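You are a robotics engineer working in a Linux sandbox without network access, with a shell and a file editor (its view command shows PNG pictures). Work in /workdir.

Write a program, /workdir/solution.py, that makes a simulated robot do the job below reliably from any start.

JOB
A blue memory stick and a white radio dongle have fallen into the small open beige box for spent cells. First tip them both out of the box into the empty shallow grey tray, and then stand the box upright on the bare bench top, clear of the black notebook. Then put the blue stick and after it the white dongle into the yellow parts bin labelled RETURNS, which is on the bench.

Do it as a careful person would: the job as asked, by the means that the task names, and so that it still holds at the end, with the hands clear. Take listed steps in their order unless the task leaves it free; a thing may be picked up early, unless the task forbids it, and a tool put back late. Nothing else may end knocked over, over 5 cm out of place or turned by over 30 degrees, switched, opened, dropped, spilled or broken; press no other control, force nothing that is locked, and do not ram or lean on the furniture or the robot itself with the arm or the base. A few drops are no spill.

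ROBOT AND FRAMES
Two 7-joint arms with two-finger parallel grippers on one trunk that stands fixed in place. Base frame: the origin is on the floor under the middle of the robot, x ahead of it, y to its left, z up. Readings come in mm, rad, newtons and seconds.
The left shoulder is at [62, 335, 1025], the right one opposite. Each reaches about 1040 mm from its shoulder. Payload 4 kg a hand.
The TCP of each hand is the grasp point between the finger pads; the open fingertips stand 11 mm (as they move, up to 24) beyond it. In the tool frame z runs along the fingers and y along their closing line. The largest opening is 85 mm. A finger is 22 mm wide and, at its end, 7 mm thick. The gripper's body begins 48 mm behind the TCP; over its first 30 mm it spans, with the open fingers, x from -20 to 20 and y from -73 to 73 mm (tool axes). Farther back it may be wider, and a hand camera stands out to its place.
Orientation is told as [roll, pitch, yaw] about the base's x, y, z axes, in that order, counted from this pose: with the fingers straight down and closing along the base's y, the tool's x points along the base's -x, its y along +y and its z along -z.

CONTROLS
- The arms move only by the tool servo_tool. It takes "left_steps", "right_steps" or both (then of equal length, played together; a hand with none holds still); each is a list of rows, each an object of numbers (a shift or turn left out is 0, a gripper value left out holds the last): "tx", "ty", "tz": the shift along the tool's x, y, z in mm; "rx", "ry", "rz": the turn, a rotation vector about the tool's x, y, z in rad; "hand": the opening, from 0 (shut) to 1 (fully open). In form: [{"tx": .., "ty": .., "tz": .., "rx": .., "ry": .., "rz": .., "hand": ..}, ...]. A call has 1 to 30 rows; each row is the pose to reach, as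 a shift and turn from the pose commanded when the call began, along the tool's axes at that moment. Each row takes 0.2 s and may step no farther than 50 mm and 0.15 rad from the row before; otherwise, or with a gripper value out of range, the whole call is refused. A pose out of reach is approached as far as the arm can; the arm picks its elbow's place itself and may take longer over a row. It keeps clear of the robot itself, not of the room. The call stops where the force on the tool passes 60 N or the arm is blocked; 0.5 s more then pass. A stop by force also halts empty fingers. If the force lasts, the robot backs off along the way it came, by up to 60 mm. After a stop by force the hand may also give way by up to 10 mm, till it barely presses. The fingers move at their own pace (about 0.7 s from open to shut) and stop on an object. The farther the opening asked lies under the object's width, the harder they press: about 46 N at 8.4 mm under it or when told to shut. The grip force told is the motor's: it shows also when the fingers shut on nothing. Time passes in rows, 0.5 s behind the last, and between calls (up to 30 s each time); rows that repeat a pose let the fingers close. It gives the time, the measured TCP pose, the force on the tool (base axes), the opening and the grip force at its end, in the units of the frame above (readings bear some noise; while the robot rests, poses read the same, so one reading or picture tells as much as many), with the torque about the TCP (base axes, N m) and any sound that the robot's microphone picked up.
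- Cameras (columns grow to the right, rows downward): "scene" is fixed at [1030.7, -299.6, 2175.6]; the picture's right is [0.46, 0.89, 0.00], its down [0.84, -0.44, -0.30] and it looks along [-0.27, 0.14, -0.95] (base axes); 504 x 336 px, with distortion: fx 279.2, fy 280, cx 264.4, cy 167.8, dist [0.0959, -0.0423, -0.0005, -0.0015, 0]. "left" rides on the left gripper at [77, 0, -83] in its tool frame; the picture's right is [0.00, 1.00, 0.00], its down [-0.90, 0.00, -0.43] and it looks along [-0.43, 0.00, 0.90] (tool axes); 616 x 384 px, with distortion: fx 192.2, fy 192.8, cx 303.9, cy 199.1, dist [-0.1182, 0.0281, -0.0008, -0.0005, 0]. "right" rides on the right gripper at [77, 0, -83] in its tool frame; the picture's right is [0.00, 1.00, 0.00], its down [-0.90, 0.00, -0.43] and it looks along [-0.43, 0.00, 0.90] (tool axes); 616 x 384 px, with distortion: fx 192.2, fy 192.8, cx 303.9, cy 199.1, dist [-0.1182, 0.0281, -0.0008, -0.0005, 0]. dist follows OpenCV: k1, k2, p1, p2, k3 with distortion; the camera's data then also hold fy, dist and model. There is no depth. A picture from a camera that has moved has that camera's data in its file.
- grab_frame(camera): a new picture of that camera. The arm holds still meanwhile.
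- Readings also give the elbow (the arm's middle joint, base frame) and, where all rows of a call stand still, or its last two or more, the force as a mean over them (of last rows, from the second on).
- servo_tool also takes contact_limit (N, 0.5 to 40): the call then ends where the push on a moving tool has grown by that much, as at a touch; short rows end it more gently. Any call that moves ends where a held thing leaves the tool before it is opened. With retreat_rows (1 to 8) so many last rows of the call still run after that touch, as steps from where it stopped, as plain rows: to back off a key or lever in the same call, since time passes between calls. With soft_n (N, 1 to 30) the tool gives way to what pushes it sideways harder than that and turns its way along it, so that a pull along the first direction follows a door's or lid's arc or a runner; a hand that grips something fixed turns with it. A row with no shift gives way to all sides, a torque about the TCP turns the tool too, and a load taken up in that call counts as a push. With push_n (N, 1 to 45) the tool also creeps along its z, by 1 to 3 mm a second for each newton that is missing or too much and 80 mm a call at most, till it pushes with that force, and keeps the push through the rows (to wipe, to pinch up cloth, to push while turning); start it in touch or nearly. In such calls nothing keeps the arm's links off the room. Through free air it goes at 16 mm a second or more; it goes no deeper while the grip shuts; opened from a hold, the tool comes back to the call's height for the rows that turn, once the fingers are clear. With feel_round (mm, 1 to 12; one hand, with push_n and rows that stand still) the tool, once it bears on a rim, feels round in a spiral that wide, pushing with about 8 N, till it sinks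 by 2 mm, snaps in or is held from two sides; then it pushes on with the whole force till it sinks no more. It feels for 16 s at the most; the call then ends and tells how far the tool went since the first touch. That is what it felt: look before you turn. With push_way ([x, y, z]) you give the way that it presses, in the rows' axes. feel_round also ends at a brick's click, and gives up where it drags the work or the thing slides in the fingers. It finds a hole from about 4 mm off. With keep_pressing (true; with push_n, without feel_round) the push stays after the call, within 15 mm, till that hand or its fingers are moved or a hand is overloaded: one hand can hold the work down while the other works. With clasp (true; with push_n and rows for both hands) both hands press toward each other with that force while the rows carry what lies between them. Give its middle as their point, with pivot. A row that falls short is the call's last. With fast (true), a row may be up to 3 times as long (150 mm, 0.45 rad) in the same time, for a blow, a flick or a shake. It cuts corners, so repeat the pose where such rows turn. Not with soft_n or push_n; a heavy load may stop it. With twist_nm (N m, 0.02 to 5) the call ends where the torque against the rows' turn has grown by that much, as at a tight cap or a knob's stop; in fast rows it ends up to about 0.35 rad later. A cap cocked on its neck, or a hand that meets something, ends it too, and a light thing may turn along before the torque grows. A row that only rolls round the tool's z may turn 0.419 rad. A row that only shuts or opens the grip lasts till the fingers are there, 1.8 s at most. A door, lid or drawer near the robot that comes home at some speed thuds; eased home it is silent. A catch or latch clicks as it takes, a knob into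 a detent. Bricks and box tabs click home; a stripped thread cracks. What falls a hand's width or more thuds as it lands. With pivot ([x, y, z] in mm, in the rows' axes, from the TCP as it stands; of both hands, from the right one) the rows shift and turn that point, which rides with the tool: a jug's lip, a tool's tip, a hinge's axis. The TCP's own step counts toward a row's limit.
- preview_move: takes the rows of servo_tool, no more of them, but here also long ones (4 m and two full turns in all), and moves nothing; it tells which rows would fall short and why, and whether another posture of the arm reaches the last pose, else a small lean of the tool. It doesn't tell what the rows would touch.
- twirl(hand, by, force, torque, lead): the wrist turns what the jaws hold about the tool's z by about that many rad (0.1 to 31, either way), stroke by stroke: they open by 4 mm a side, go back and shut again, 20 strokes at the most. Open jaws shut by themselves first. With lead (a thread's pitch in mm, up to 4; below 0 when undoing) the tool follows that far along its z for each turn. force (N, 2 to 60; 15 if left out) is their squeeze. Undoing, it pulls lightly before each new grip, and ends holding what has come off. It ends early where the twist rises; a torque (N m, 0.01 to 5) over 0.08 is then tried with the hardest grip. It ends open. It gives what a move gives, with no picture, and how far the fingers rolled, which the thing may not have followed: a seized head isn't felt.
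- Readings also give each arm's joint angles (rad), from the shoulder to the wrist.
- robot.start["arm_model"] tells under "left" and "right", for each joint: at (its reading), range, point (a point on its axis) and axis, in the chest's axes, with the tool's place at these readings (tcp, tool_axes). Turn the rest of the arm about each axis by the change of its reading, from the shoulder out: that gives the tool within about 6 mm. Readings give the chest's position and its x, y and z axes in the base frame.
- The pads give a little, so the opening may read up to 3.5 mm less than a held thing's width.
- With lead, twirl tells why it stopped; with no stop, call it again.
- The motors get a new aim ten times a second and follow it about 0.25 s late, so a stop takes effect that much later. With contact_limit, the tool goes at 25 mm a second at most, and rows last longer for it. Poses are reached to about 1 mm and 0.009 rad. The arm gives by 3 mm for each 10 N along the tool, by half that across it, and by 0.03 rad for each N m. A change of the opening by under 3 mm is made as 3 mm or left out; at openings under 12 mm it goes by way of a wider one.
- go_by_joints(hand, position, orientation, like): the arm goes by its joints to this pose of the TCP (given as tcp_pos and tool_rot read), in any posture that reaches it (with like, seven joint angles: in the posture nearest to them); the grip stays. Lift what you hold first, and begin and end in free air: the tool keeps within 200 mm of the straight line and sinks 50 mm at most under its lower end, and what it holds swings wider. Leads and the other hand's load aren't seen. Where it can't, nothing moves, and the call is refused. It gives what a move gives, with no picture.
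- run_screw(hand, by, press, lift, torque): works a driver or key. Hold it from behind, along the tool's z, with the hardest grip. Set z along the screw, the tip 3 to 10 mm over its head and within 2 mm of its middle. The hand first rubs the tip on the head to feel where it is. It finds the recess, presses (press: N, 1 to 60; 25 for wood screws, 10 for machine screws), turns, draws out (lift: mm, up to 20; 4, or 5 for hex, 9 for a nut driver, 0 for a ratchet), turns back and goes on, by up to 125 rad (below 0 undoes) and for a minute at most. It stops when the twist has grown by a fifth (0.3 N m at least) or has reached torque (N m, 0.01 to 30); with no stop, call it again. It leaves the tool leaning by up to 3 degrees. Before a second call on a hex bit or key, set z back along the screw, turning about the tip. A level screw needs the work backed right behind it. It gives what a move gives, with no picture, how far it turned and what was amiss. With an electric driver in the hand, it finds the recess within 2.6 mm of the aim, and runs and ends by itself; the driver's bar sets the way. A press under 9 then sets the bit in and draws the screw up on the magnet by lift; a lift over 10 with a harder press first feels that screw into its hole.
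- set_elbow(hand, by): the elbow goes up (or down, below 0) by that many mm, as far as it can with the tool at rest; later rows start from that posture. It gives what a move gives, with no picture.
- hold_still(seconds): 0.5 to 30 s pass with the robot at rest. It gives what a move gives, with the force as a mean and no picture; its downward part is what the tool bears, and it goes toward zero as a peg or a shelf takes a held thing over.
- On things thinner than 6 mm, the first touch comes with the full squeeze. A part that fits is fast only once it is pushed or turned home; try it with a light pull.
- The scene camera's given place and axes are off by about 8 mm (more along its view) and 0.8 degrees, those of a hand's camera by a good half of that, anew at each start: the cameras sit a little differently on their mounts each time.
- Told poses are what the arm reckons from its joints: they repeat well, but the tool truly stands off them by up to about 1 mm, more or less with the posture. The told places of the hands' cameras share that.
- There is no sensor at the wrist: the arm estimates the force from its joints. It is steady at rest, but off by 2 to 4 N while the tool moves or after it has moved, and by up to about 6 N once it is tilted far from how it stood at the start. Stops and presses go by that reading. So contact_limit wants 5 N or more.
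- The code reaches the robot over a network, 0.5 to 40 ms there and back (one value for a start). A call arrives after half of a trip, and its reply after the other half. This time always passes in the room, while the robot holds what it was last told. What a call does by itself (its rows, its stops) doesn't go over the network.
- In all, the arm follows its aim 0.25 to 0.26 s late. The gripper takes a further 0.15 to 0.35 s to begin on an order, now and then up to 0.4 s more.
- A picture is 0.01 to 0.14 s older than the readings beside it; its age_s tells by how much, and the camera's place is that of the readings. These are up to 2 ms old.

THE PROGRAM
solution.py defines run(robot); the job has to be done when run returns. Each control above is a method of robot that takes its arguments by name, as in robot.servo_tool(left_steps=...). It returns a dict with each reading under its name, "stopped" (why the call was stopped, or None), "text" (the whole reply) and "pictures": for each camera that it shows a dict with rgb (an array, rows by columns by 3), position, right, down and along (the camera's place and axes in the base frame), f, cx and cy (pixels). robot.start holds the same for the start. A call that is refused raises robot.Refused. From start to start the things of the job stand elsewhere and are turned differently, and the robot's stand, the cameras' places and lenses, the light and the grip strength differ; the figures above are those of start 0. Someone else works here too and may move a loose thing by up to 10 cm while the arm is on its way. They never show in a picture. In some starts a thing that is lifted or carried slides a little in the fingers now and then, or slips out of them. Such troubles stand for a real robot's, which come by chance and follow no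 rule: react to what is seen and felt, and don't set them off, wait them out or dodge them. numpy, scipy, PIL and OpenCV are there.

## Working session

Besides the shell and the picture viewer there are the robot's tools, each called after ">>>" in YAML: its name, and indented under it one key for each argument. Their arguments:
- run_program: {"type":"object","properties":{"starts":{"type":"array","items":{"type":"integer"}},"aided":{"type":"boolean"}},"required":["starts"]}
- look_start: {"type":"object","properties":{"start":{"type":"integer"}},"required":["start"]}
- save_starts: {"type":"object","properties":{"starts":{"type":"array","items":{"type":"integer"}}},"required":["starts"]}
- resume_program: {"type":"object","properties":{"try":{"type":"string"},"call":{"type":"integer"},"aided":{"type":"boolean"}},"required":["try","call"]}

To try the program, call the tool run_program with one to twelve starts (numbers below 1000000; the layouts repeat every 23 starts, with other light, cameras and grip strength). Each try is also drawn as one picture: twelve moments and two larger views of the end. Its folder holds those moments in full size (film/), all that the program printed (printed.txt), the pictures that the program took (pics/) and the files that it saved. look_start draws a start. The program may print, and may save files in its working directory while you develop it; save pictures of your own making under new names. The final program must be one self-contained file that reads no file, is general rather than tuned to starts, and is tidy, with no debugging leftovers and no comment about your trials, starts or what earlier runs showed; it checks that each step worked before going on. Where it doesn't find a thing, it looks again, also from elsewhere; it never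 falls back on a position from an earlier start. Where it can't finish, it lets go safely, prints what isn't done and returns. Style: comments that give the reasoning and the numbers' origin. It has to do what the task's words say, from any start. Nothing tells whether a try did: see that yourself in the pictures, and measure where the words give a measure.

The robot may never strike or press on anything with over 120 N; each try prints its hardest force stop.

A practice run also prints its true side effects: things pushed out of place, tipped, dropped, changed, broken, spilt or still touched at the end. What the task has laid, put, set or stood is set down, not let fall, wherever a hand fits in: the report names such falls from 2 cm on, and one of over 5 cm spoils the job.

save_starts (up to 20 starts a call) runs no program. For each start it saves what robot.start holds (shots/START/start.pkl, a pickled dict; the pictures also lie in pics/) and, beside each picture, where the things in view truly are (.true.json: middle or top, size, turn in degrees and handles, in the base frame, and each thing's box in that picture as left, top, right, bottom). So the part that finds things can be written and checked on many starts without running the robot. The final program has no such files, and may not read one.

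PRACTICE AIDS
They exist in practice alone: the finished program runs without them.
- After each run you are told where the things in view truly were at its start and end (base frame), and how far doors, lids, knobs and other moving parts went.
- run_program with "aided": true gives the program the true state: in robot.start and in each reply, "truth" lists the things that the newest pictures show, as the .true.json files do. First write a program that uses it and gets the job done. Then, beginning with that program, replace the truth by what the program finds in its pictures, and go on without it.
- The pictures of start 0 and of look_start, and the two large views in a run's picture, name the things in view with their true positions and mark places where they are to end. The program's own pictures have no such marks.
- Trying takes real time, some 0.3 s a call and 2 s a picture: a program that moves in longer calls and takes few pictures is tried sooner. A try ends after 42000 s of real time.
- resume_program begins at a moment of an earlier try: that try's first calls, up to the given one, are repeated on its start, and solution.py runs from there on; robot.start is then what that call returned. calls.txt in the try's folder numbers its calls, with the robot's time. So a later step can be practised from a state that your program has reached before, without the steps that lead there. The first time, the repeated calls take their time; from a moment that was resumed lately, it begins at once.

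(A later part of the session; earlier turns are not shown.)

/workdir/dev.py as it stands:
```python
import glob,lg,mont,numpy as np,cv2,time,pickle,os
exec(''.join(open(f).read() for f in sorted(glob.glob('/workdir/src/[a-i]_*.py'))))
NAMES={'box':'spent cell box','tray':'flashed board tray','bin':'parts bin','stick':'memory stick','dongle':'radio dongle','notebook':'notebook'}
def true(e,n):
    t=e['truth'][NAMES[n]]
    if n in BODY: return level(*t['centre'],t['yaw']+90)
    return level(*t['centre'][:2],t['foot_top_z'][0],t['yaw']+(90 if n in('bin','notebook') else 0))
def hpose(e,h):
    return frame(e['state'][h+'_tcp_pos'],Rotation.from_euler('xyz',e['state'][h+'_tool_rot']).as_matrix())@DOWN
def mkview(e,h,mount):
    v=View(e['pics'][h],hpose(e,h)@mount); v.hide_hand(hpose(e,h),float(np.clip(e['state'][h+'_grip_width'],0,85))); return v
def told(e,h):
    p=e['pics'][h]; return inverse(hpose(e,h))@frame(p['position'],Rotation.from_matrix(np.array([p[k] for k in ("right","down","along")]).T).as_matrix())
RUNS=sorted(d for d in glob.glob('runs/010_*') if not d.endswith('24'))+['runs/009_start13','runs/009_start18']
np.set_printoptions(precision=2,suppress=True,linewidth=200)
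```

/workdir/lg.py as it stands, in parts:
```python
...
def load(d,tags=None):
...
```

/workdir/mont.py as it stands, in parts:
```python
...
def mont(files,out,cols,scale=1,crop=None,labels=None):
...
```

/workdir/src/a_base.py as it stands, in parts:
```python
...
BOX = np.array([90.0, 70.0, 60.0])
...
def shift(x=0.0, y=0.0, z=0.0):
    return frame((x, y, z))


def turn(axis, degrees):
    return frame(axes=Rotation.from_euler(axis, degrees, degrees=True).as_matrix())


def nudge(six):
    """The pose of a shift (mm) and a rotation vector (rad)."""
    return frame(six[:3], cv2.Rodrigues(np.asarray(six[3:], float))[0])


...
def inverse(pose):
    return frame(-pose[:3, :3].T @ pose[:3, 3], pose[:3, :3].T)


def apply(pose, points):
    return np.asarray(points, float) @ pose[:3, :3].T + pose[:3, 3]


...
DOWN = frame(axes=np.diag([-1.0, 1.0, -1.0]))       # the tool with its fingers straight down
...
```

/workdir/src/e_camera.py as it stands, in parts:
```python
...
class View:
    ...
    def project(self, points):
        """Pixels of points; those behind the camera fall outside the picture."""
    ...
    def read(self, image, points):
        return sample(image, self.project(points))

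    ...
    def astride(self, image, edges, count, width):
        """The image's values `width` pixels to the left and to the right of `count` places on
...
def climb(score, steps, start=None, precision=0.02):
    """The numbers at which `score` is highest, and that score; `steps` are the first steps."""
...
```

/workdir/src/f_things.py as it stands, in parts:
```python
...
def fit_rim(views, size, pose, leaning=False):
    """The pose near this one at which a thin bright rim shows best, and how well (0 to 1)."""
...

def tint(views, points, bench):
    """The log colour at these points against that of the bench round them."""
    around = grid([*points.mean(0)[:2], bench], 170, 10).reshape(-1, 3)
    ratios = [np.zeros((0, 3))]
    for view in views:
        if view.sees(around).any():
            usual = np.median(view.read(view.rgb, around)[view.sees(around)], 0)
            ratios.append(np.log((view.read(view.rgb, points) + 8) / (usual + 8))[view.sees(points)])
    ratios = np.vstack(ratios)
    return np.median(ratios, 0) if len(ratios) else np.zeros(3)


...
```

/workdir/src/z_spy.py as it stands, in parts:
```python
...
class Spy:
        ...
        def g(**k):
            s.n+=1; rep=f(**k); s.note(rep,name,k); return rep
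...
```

View /workdir/m1.png

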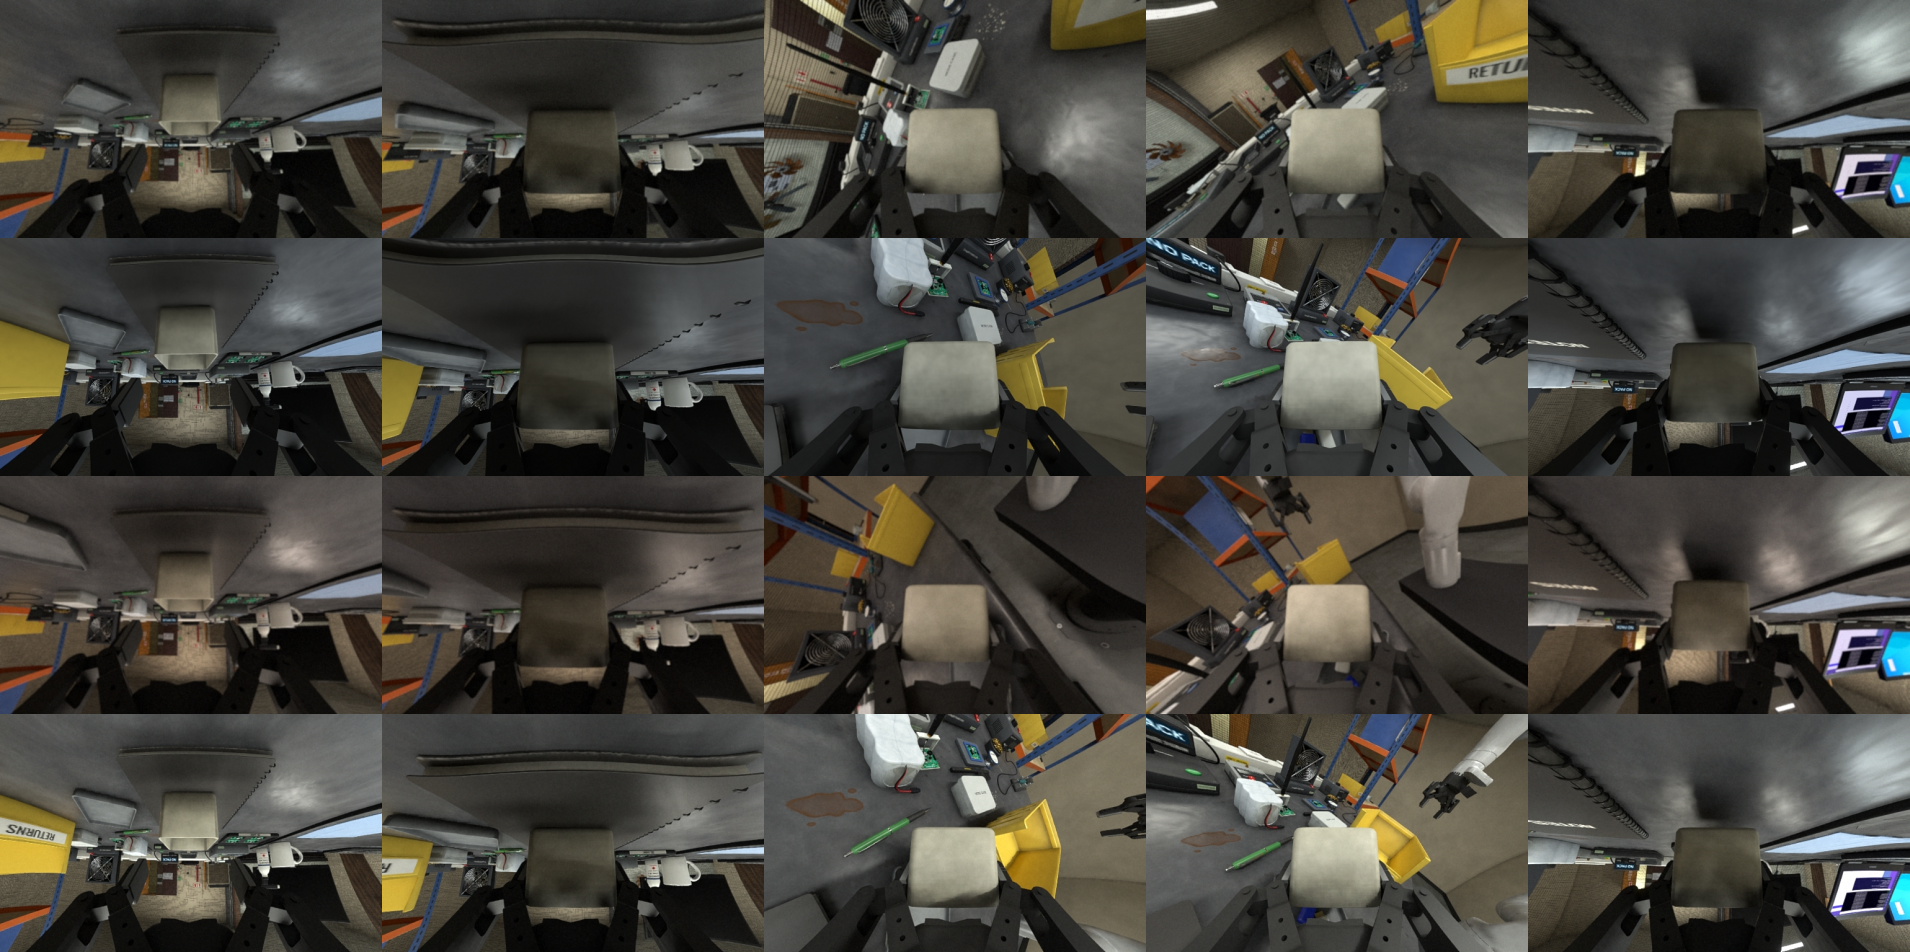

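```bash
cd /workdir && python3 - <<'E'
s=open('src/f_things.py').read()
new='''def fit_back_wall(view, pose):
    """The box's pose, and how well it shows (0 to 1), from a close view of its back wall. The
    box may have slid or swung in the plane of the pads: by up to 24 mm and 12 degrees."""
    x, y, z = BOX / [2, 2, 1]
    foot, rim = [[-x, 8 - y, 0.8], [-x, y - 8, 0.8]], [[-x, y - 8, z], [-x, 8 - y, z]]
    side = np.array([[5 - x, y - 0.6, 6], [5 - x, y - 0.6, z - 6]])     # on the rounded corner
    edges = np.array([foot, side, rim, side[::-1] * [1, -1, 1]])[:, ::-1]
    image = cv2.GaussianBlur(np.log(view.rgb + 8), None, 1.0)
    middle = shift(-x, 0, z / 2)

    def moved(change):
        return pose @ middle @ nudge([change[0], 0, change[1], 0, change[2] / 57.3, 0]) @ inverse(middle)

    def match(changes, width=2.0):
        """The wall differs from what is outside its edges, and is even within them."""
        placed = np.vstack([apply(moved(change), edges) for change in changes])
        (inner, outer), (deeper, _) = (view.astride(image, placed, 10, w) for w in (width, 3 * width))
        step, rest = (np.linalg.norm(inner - other, axis=-1) for other in (outer, deeper))
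        return (np.tanh(step / 0.4) - np.tanh(rest / 0.8)).reshape(len(changes), -1).mean(1)

    shifts = np.arange(-24, 25, 2.0)
    changes = np.array(list(itertools.product(shifts, shifts, (-8, 0, 8))))
    best, score = max((climb(lambda change: match([change])[0], [1.5, 1.5, 3], start)
                       for start in changes[np.argsort(-match(changes, 3.5))[:6]]), key=lambda fit: fit[1])
    return moved(best), score


def tint('''
s=s.replace('def tint(',new,1); open('src/f_things.py','w').write(s)
E
cat > /tmp/ht.py <<'E'
from dev import *
M=pickle.load(open('mounts.pkl','rb'))
H0=inverse(shift(-14,0,38)@turn('y',-50)@DOWN)
for d in RUNS:
    L=lg.load(d,tags=['held','boxpre']); o=[]
    for e in L:
        if e['tag'] not in('held','boxpre'): continue
        v=mkview(e,'left',M[d,'left']); t=e['truth'][NAMES['box']]
        if e['tag']=='boxpre': g=true(e,'box'); g=g if (g[0,0]>0) else g@turn('z',180)
        else: g=hpose(e,'left')@H0
        t0=time.time(); p,sc=fit_back_wall(v,g)
        err=g[:3,:3].T@(apply(p,[0,0,30])-t['centre'])
        o.append(f"{e['tag'][0]}{sc:.2f}({err[0]:.1f},{err[2]:.1f},{np.degrees(np.arccos(p[2,2]))-t['tilt']:.0f})")
    print(d[-2:],*o,f'{time.time()-t0:.2f}')
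E
python3 - < /tmp/ht.py
```

```text
23 b0.55(14.5,-9.2,7) h0.68(-0.5,-0.6,1) h0.60(-0.4,6.3,1) h0.78(1.2,-2.0,3) h0.61(2.4,-3.7,7) h0.67(2.0,0.2,2) h0.69(1.2,-1.1,2) h0.61(2.5,-2.5,5) h0.61(1.2,2.7,4) h0.55(1.6,7.3,10) b0.56(16.0,5.8,6) 0.30
25 b0.56(14.3,-6.3,3) h0.65(1.9,-6.1,12) h0.66(1.9,-6.4,13) h0.75(0.1,0.8,1) h0.74(1.9,0.9,0) h0.77(1.7,-0.6,2) h0.75(1.2,-0.1,1) h0.72(1.7,-0.0,1) h0.59(3.6,-8.6,10) h0.61(4.3,-8.7,12) b0.58(-0.5,6.1,6) 0.29
26 b0.59(17.4,-9.5,8) h0.63(1.4,10.7,14) h0.65(1.1,10.7,14) h0.77(1.7,-3.1,6) h0.77(2.6,1.2,-0) h0.75(3.2,0.2,1) h0.73(2.3,-1.2,2) h0.75(2.5,-0.5,2) h0.65(0.6,4.2,5) h0.60(2.2,9.2,12) b0.58(-3.4,12.4,10) 0.29
27 b0.56(14.9,-7.0,5) h0.70(2.4,-6.1,13) h0.70(2.4,-6.1,12) h0.75(1.0,-2.6,5) h0.66(2.1,0.9,-0) h0.66(2.1,-0.2,1) h0.71(2.7,-1.7,3) h0.71(2.7,-0.3,2) 0.31
28 b0.53(15.2,2.1,12) h0.61(0.3,6.0,1) h0.63(0.2,7.0,2) h0.80(1.1,0.2,1) h0.72(1.1,-0.5,2) h0.72(0.6,0.0,1) h0.80(1.8,-1.9,2) h0.68(1.8,-1.0,2) h0.68(1.1,3.2,4) h0.58(4.8,-4.3,11) b0.57(17.0,5.1,6) 0.28
29 b0.47(13.8,1.2,11) h0.66(0.3,1.8,3) h0.66(0.9,-6.4,13) h0.71(-0.1,-2.1,2) h0.62(1.5,-1.8,2) h0.55(1.1,0.8,-0) h0.77(1.7,-0.5,1) h0.61(1.4,-0.0,2) 0.41
30 b0.63(16.9,4.0,9) h0.63(0.5,5.8,2) h0.63(0.4,5.7,2) h0.80(-0.3,2.3,3) h0.71(1.7,-2.0,5) h0.56(2.5,0.2,1) h0.77(2.1,-0.2,-0) h0.71(2.5,-0.1,1) 0.30
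31 b0.58(12.7,17.1,6) h0.62(1.5,-5.1,11) h0.61(1.6,-4.8,11) h0.79(-0.3,1.8,2) h0.72(2.2,0.8,1) h0.77(1.6,-0.3,2) h0.77(1.3,0.4,0) h0.74(2.0,-0.9,2) h0.65(2.1,-5.6,11) h0.62(-0.6,4.5,1) b0.57(16.4,7.1,3) 0.29
32 b0.54(16.1,-5.5,3) h0.66(2.8,-5.6,11) h0.65(1.6,8.4,12) h0.78(0.8,-2.1,4) h0.66(3.1,-2.4,4) h0.63(2.4,-0.2,1) h0.76(2.1,1.2,-0) h0.65(2.9,-1.0,3) h0.51(2.7,-8.4,15) h0.58(3.9,-7.3,13) b0.50(13.3,-6.0,4) 0.29
33 0.29
34 b0.59(18.0,5.6,8) h0.63(-0.7,7.7,1) h0.66(-0.8,7.6,1) h0.80(0.7,2.8,3) h0.71(3.5,2.2,-2) h0.74(2.9,0.2,1) h0.68(2.1,-2.3,3) h0.72(4.0,0.9,1) h0.63(0.4,1.9,2) h0.55(4.5,-4.4,12) b0.62(16.5,3.4,11) 0.27
13 b0.56(2.5,1.8,3) h0.72(0.7,4.4,6) h0.72(1.0,3.2,4) h0.83(0.4,2.6,3) h0.77(2.8,2.4,-1) h0.71(1.7,1.6,0) h0.80(0.8,1.0,-0) h0.70(1.7,1.5,0) h0.64(0.3,-0.8,1) h0.70(1.6,5.8,3) b0.53(8.9,-3.3,2) 0.28
18 b0.56(13.1,-4.6,3) h0.63(-0.4,4.6,0) h0.63(-0.4,4.3,0) h0.81(0.0,-0.8,2) h0.68(1.2,1.9,-1) h0.67(0.9,1.8,-1) h0.75(1.4,1.0,0) h0.68(1.5,-1.8,4) h0.72(0.1,-0.6,2) h0.58(3.0,-4.3,10) b0.63(-2.4,8.1,7) 0.42
```

```bash
cd /workdir && cat > /tmp/hv.py <<'E'
from dev import *
M=pickle.load(open('mounts.pkl','rb'))
H0=inverse(shift(-14,0,38)@turn('y',-50)@DOWN); ims=[]
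for d in ('runs/010_start23','runs/010_start26','runs/010_start31'):
    L=lg.load(d,tags=['held','boxpre']); E=[e for e in L if e['tag'] in('held','boxpre')]
    for e in (E[0],E[1],E[3],E[5]):
        v=mkview(e,'left',M[d,'left']); t=e['truth'][NAMES['box']]
        g=true(e,'box') if e['tag']=='boxpre' else hpose(e,'left')@H0
        g=shift(*(t['centre']-apply(g,[0,0,30])))@g
        im=cv2.resize((np.clip(v.rgb/160,0,1)**0.7*255)[80:350,190:430,::-1].astype(np.uint8),None,fx=2,fy=2,interpolation=cv2.INTER_CUBIC)
        x,y,z=45,35,60
        for E2 in ([[-x,-30,0],[-x,30,0]],[[-x,-30,60],[-x,30,60]],[[-40,34.4,0],[-40,34.4,60]],[[-40,-34.4,0],[-40,-34.4,60]]):
            for q in (v.project(apply(g,np.linspace(*np.array(E2,float),10)))-[190,80]+0.5)*2-0.5: cv2.circle(im,tuple(int(round(a)) for a in q),1,(0,0,255),-1)
        ims.append(im)
mont.mont(ims,'m1.png',4)
E
python3 - < /tmp/hv.py
```

```text
(no output)
```

View /workdir/m1.png

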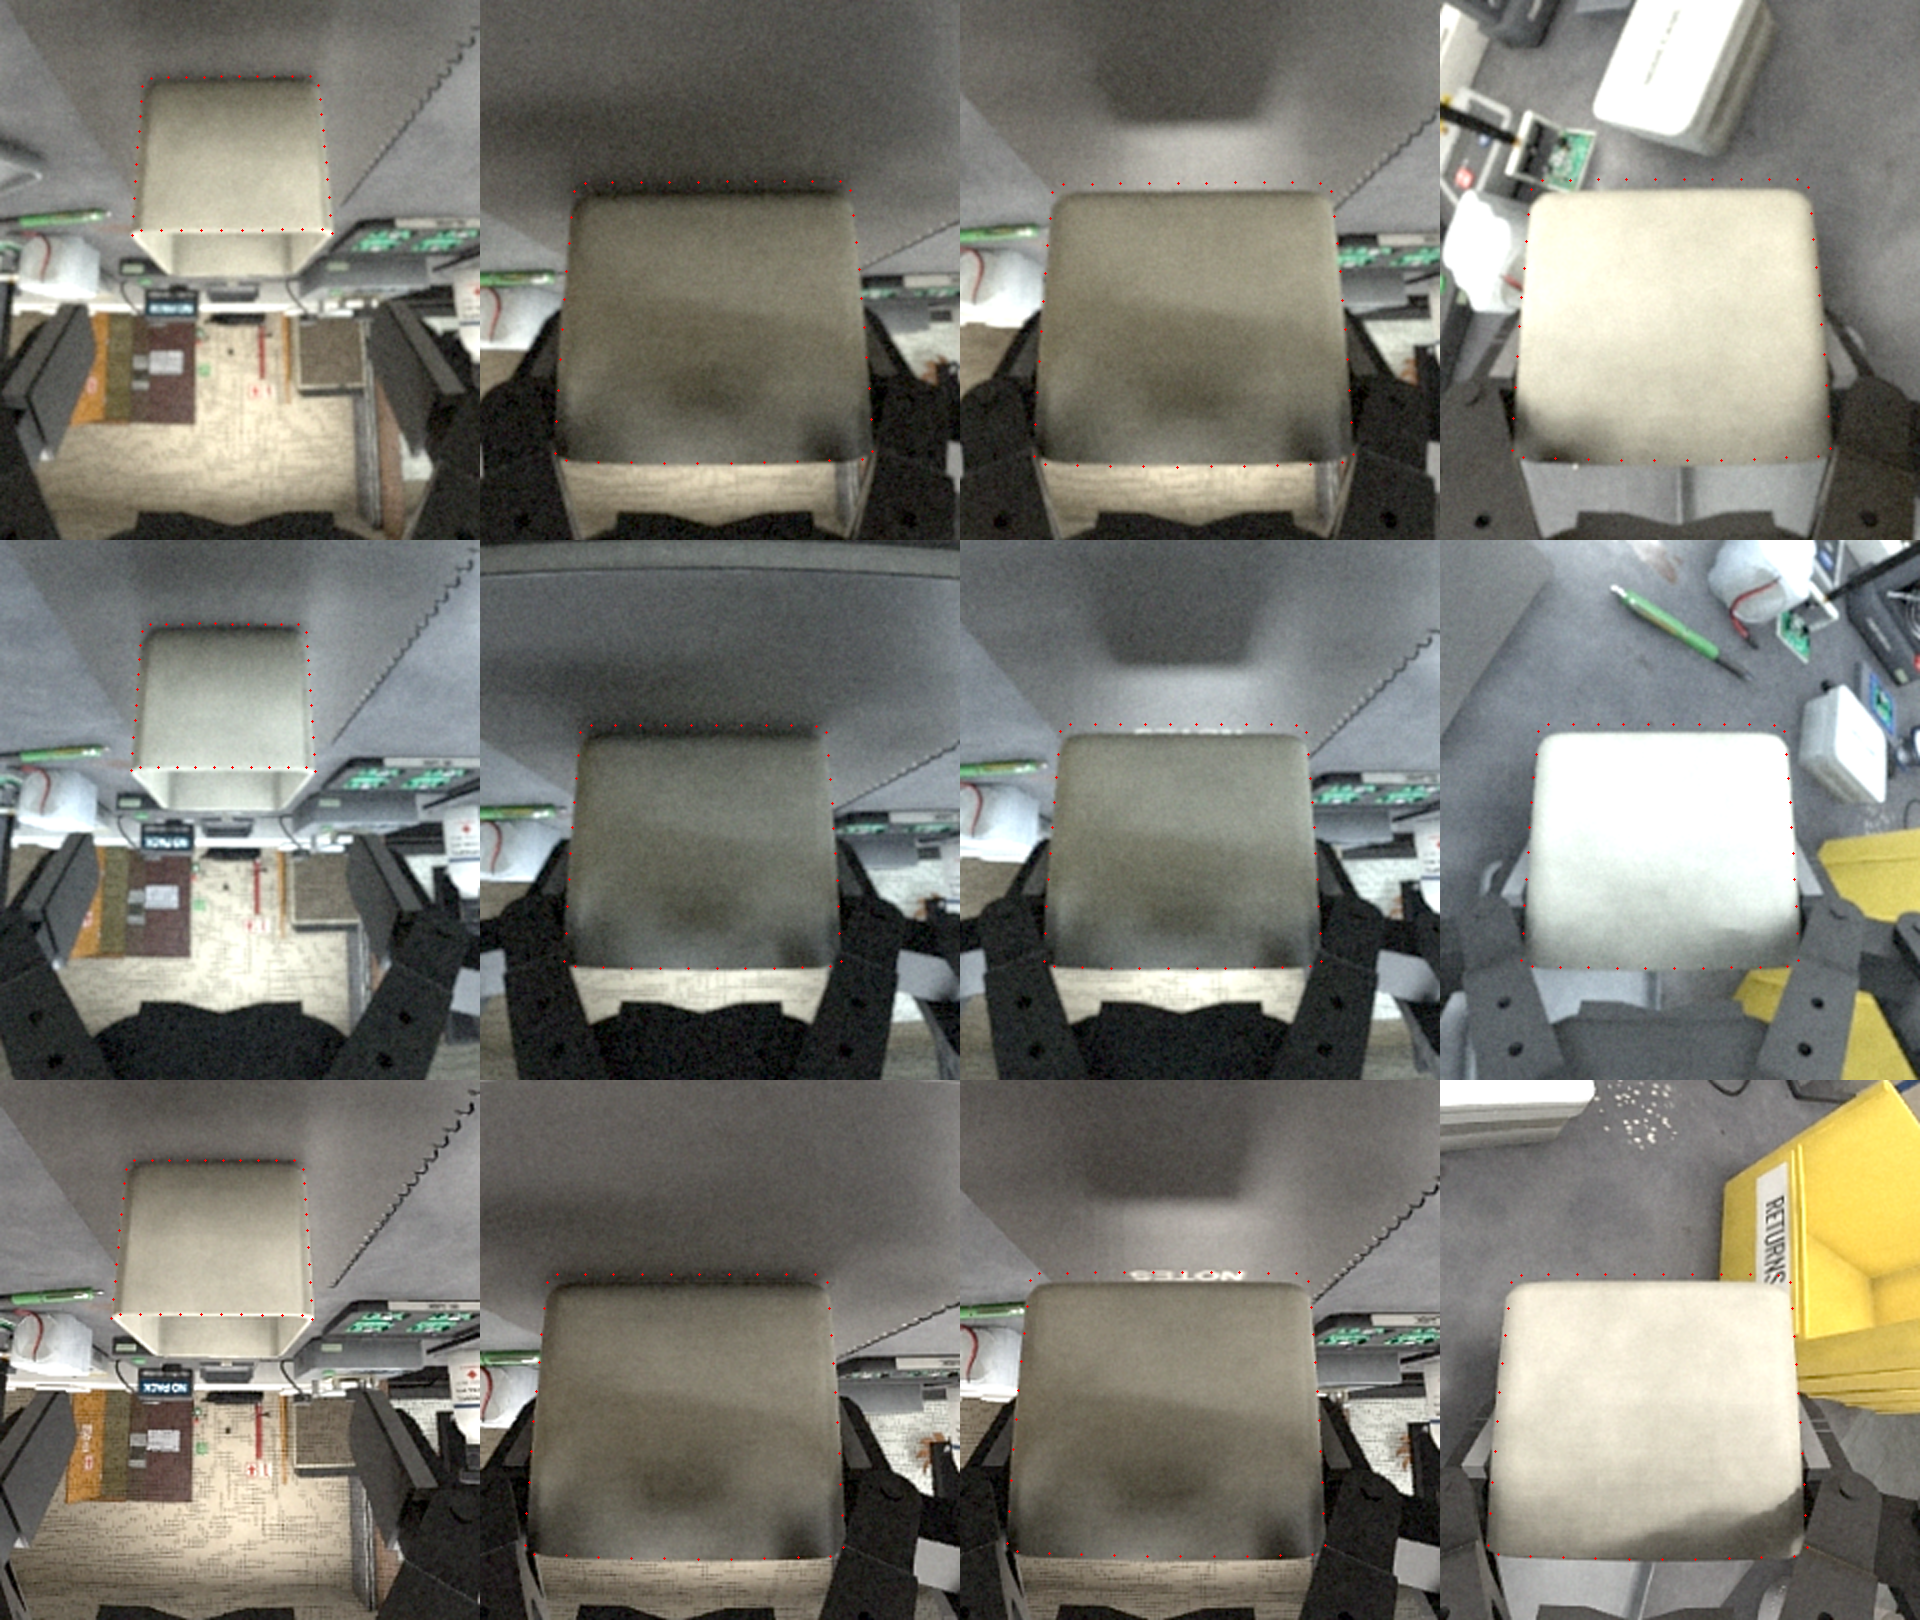

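```bash
cd /workdir && python3 - <<'E'
s=open('src/f_things.py').read()
a=s.index('def fit_back_wall'); b=s.index('def tint(')
new='''def fit_back_wall(view, pose):
    """The box's pose, and how well it shows (0 to 1), from a close view of its back wall. The
    box may have slid by up to 26 mm in the plane of the pads, and swung a little."""
    x, y, z = BOX / [2, 2, 1]
    # Foot and corners are rounded, so the outline lies a little within the box's size.
    foot, rim = [[-x, y - 8, 2], [-x, 8 - y, 2]], [[-x, 8 - y, z], [-x, y - 8, z]]
    side = np.array([[5 - x, y - 1.1, z - 6], [5 - x, y - 1.1, 6]])
    edges = np.array([foot, side, rim, side[::-1] * [1, -1, 1]])
    image = cv2.GaussianBlur(np.log(view.rgb + 8), None, 1.0)
    middle = shift(-x, 0, z / 2)

    def moved(change):
        six = [change[0], 0, change[1], 0, np.radians(change[2]), 0]
        return pose @ middle @ nudge(six) @ inverse(middle)

    def match(changes, width=2.0):
        """The wall differs from what lies outside its edges, and is even within them."""
        placed = np.vstack([apply(moved(change), edges) for change in changes])
        (inner, outer), (deeper, _) = (view.astride(image, placed, 10, k * width) for k in (1, 3))
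        step, rest = (np.linalg.norm(inner - other, axis=-1) for other in (outer, deeper))
        score = (np.tanh(step / 0.4) - np.tanh(rest / 1.5)).reshape(len(changes), -1).mean(1)
        return score - (np.asarray(changes)[:, 2] / 15) ** 2

    shifts = np.arange(-26, 27, 1.5)
    changes = np.array(list(itertools.product(shifts, shifts, [0])))
    fits = [climb(lambda change: match([change])[0], [1.5, 1.5, 2], start)
            for start in changes[np.argsort(-match(changes, 3.0))[:5]]]
    best, score = max(fits, key=lambda fit: fit[1])
    return moved(best), score


'''
open('src/f_things.py','w').write(s[:a]+new+s[b:])
E
cat >> /tmp/ht.py <<'E'
print('rim at pre-grasp')
for d in RUNS:
    L=lg.load(d,tags=['boxpre']); o=[]
    for e in L:
        if e['tag']!='boxpre': continue
        v=mkview(e,'left',M[d,'left']); g=true(e,'box'); g=g if (g[0,0]>0) else g@turn('z',180)
        p,sc=fit_rim([v],BOX,g); o.append(f'{sc:.2f} {(inverse(g)@p)[:3,3].round(1)}')
        for off in ((20,0),(0,20),(-20,0)): o.append(f'{fit_rim([v],BOX,g@shift(*off))[1]:.2f}/{fit_back_wall(v,g@shift(*off))[1]:.2f}')
    print(d[-2:],*o)
E
python3 - < /tmp/ht.py
```

```text
23 b0.57(10.9,-3.4,1) h0.75(-2.1,-0.9,0) h0.77(-2.1,-1.1,0) h0.85(-0.5,-0.6,0) h0.73(0.9,0.9,-0) h0.76(0.1,1.1,-0) h0.77(-0.5,0.0,0) h0.72(1.0,0.2,0) h0.71(-0.3,0.2,0) h0.72(-1.8,-0.6,0) b0.60(-3.2,5.7,3) 0.23
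25 b0.61(11.2,-3.7,1) h0.80(-1.9,-1.3,1) h0.80(-1.9,-1.2,1) h0.84(-1.3,-0.2,0) h0.83(0.1,0.4,0) h0.85(-0.3,0.3,-0) h0.81(-0.4,-0.1,0) h0.81(-0.0,0.2,0) h0.67(-1.0,-2.0,-3) h0.65(1.7,-0.5,-2) b0.68(-1.5,3.2,1) 0.21
26 b0.62(13.9,-3.3,1) h0.70(1.1,1.1,1) h0.69(1.2,1.3,1) h0.86(-0.3,0.0,0) h0.85(0.4,0.5,0) h0.83(1.0,0.8,0) h0.77(1.2,0.2,-0) h0.84(0.2,0.5,0) h0.72(-0.4,0.9,0) h0.70(-1.2,-0.5,0) b0.61(15.3,12.6,0) 0.20
27 b0.60(6.6,-0.1,0) h0.76(1.3,0.6,0) h0.76(1.1,0.5,0) h0.82(-1.0,0.4,0) h0.77(0.1,0.4,-0) h0.74(0.5,-0.3,0) h0.78(1.0,-0.0,-0) h0.78(1.1,0.7,-0) 0.20
28 b0.60(11.2,-2.5,1) h0.73(-1.9,-1.2,0) h0.71(-1.6,5.1,0) h0.86(-0.5,0.1,0) h0.81(-0.9,0.1,0) h0.80(-1.5,0.1,-0) h0.84(0.2,-1.2,1) h0.77(-0.2,-0.1,0) h0.78(-0.2,0.7,1) h0.72(0.4,4.0,1) b0.62(13.4,10.1,1) 0.22
29 b0.52(13.3,9.4,0) h0.73(-1.7,2.2,1) h0.73(-1.6,2.3,1) h0.76(-1.6,-0.7,-1) h0.72(-0.2,-0.5,-0) h0.64(-0.6,-0.2,-0) h0.83(-0.1,-0.1,-0) h0.71(-0.5,0.4,0) 0.20
30 b0.67(15.4,10.7,1) h0.77(-2.1,-1.2,0) h0.72(0.8,1.0,1) h0.85(-1.8,0.2,1) h0.78(-0.4,2.6,-2) h0.65(0.3,3.1,-3) h0.84(0.2,1.6,-3) h0.81(0.4,2.4,-3) 0.27
31 b0.62(11.2,13.8,1) h0.72(-1.9,3.7,0) h0.71(-1.2,2.7,0) h0.85(-1.6,0.1,0) h0.82(0.3,1.0,0) h0.85(-0.0,0.5,0) h0.84(-0.4,0.1,-0) h0.83(0.1,0.2,-1) h0.79(-1.0,-0.5,0) h0.78(-2.5,-0.7,0) b0.61(14.0,9.4,0) 0.20
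32 b0.59(11.7,-2.3,1) h0.73(1.2,0.8,1) h0.73(1.2,0.5,0) h0.84(-1.0,-0.0,0) h0.78(0.8,0.9,-1) h0.72(0.4,1.0,-1) h0.83(0.2,1.3,-1) h0.76(0.9,-0.3,1) h0.61(0.4,2.5,-3) h0.63(1.7,3.0,-1) b0.68(-5.7,2.0,1) 0.20
33 0.20
34 b0.61(13.2,12.5,0) h0.78(-2.0,-0.5,0) h0.77(-1.9,-0.5,0) h0.88(-1.2,0.8,1) h0.81(1.8,0.6,-0) h0.84(1.1,0.4,0) h0.75(0.6,-0.4,0) h0.80(2.1,0.8,0) h0.71(-0.9,0.5,1) h0.76(-1.2,0.1,0) b0.64(16.3,11.5,1) 0.21
13 b0.65(3.1,-0.9,0) h0.82(0.0,0.1,0) h0.82(-0.1,0.0,0) h0.88(-1.1,0.1,-0) h0.85(0.8,2.0,-1) h0.77(-0.1,2.2,-1) h0.85(-0.9,1.4,-1) h0.78(-0.3,2.0,-1) h0.76(-1.2,1.4,-4) h0.80(0.7,2.5,-2) b0.67(-3.6,-0.6,1) 0.20
18 b0.62(10.6,-2.5,1) h0.74(-2.3,-1.5,1) h0.75(-2.3,-1.5,1) h0.88(-1.5,-0.2,0) h0.79(-0.6,-0.0,1) h0.77(-0.9,0.6,-0) h0.82(0.0,0.7,0) h0.77(0.3,0.9,-0) h0.80(-1.5,-0.0,0) h0.76(-1.4,-0.5,0) b0.65(-3.7,5.0,3) 0.20
rim at pre-grasp
23 0.53 [ 3.4  0.3 -1.3] 0.39/0.57 0.16/0.38 0.30/0.57 0.55 [ 2.7  0.2 -1.4] 0.36/0.60 0.13/0.40 0.32/0.60
25 0.65 [ 3.1  0.3 -1.3] 0.46/0.61 0.22/0.38 0.35/0.61 0.67 [ 3.3 -0.4 -1.5] 0.44/0.68 0.18/0.40 0.30/0.68
26 0.54 [ 3.2  0.1 -0.7] 0.42/0.62 0.15/0.38 0.54/0.62 0.60 [ 3.3 -0.2 -0.5] 0.44/0.61 0.18/0.41 0.60/0.59
27 0.63 [ 1.7 -0.2 -0.3] 0.42/0.60 0.22/0.38 0.63/0.60
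28 0.65 [ 4.2  0.2 -0.9] 0.45/0.60 0.26/0.39 0.38/0.60 0.64 [ 4.8 -0.1 -1.5] 0.40/0.62 0.17/0.35 0.37/0.61
29 0.48 [ 4.5  0.3 -2. ] 0.40/0.52 0.31/0.36 0.29/0.52
30 0.62 [ 3.3 -0.3 -1.2] 0.43/0.67 0.24/0.41 0.35/0.68
31 0.64 [ 3.3  0.4 -1.3] 0.40/0.62 0.21/0.38 0.33/0.62 0.59 [ 4.3  0.2 -1.7] 0.42/0.61 0.12/0.37 0.39/0.69
32 0.49 [ 3.8  0.1 -1.2] 0.38/0.59 0.13/0.38 0.30/0.59 0.55 [ 3.6 -0.6 -1.3] 0.42/0.61 0.12/0.37 0.55/0.68
33
34 0.60 [ 3.1 -0.9  0.4] 0.48/0.61 0.24/0.37 0.34/0.61 0.57 [ 3.7 -0.6  1. ] 0.44/0.64 0.13/0.37 0.57/0.64
13 0.70 [ 1.5  1.6 -1.3] 0.47/0.65 0.21/0.38 0.38/0.65 0.69 [ 0.8  0.6 -1.4] 0.45/0.67 0.20/0.36 0.37/0.67
18 0.57 [ 3.6  0.  -1.4] 0.39/0.62 0.18/0.36 0.32/0.62 0.57 [ 3.6  0.2 -1.4] 0.38/0.65 0.16/0.39 0.36/0.66
```

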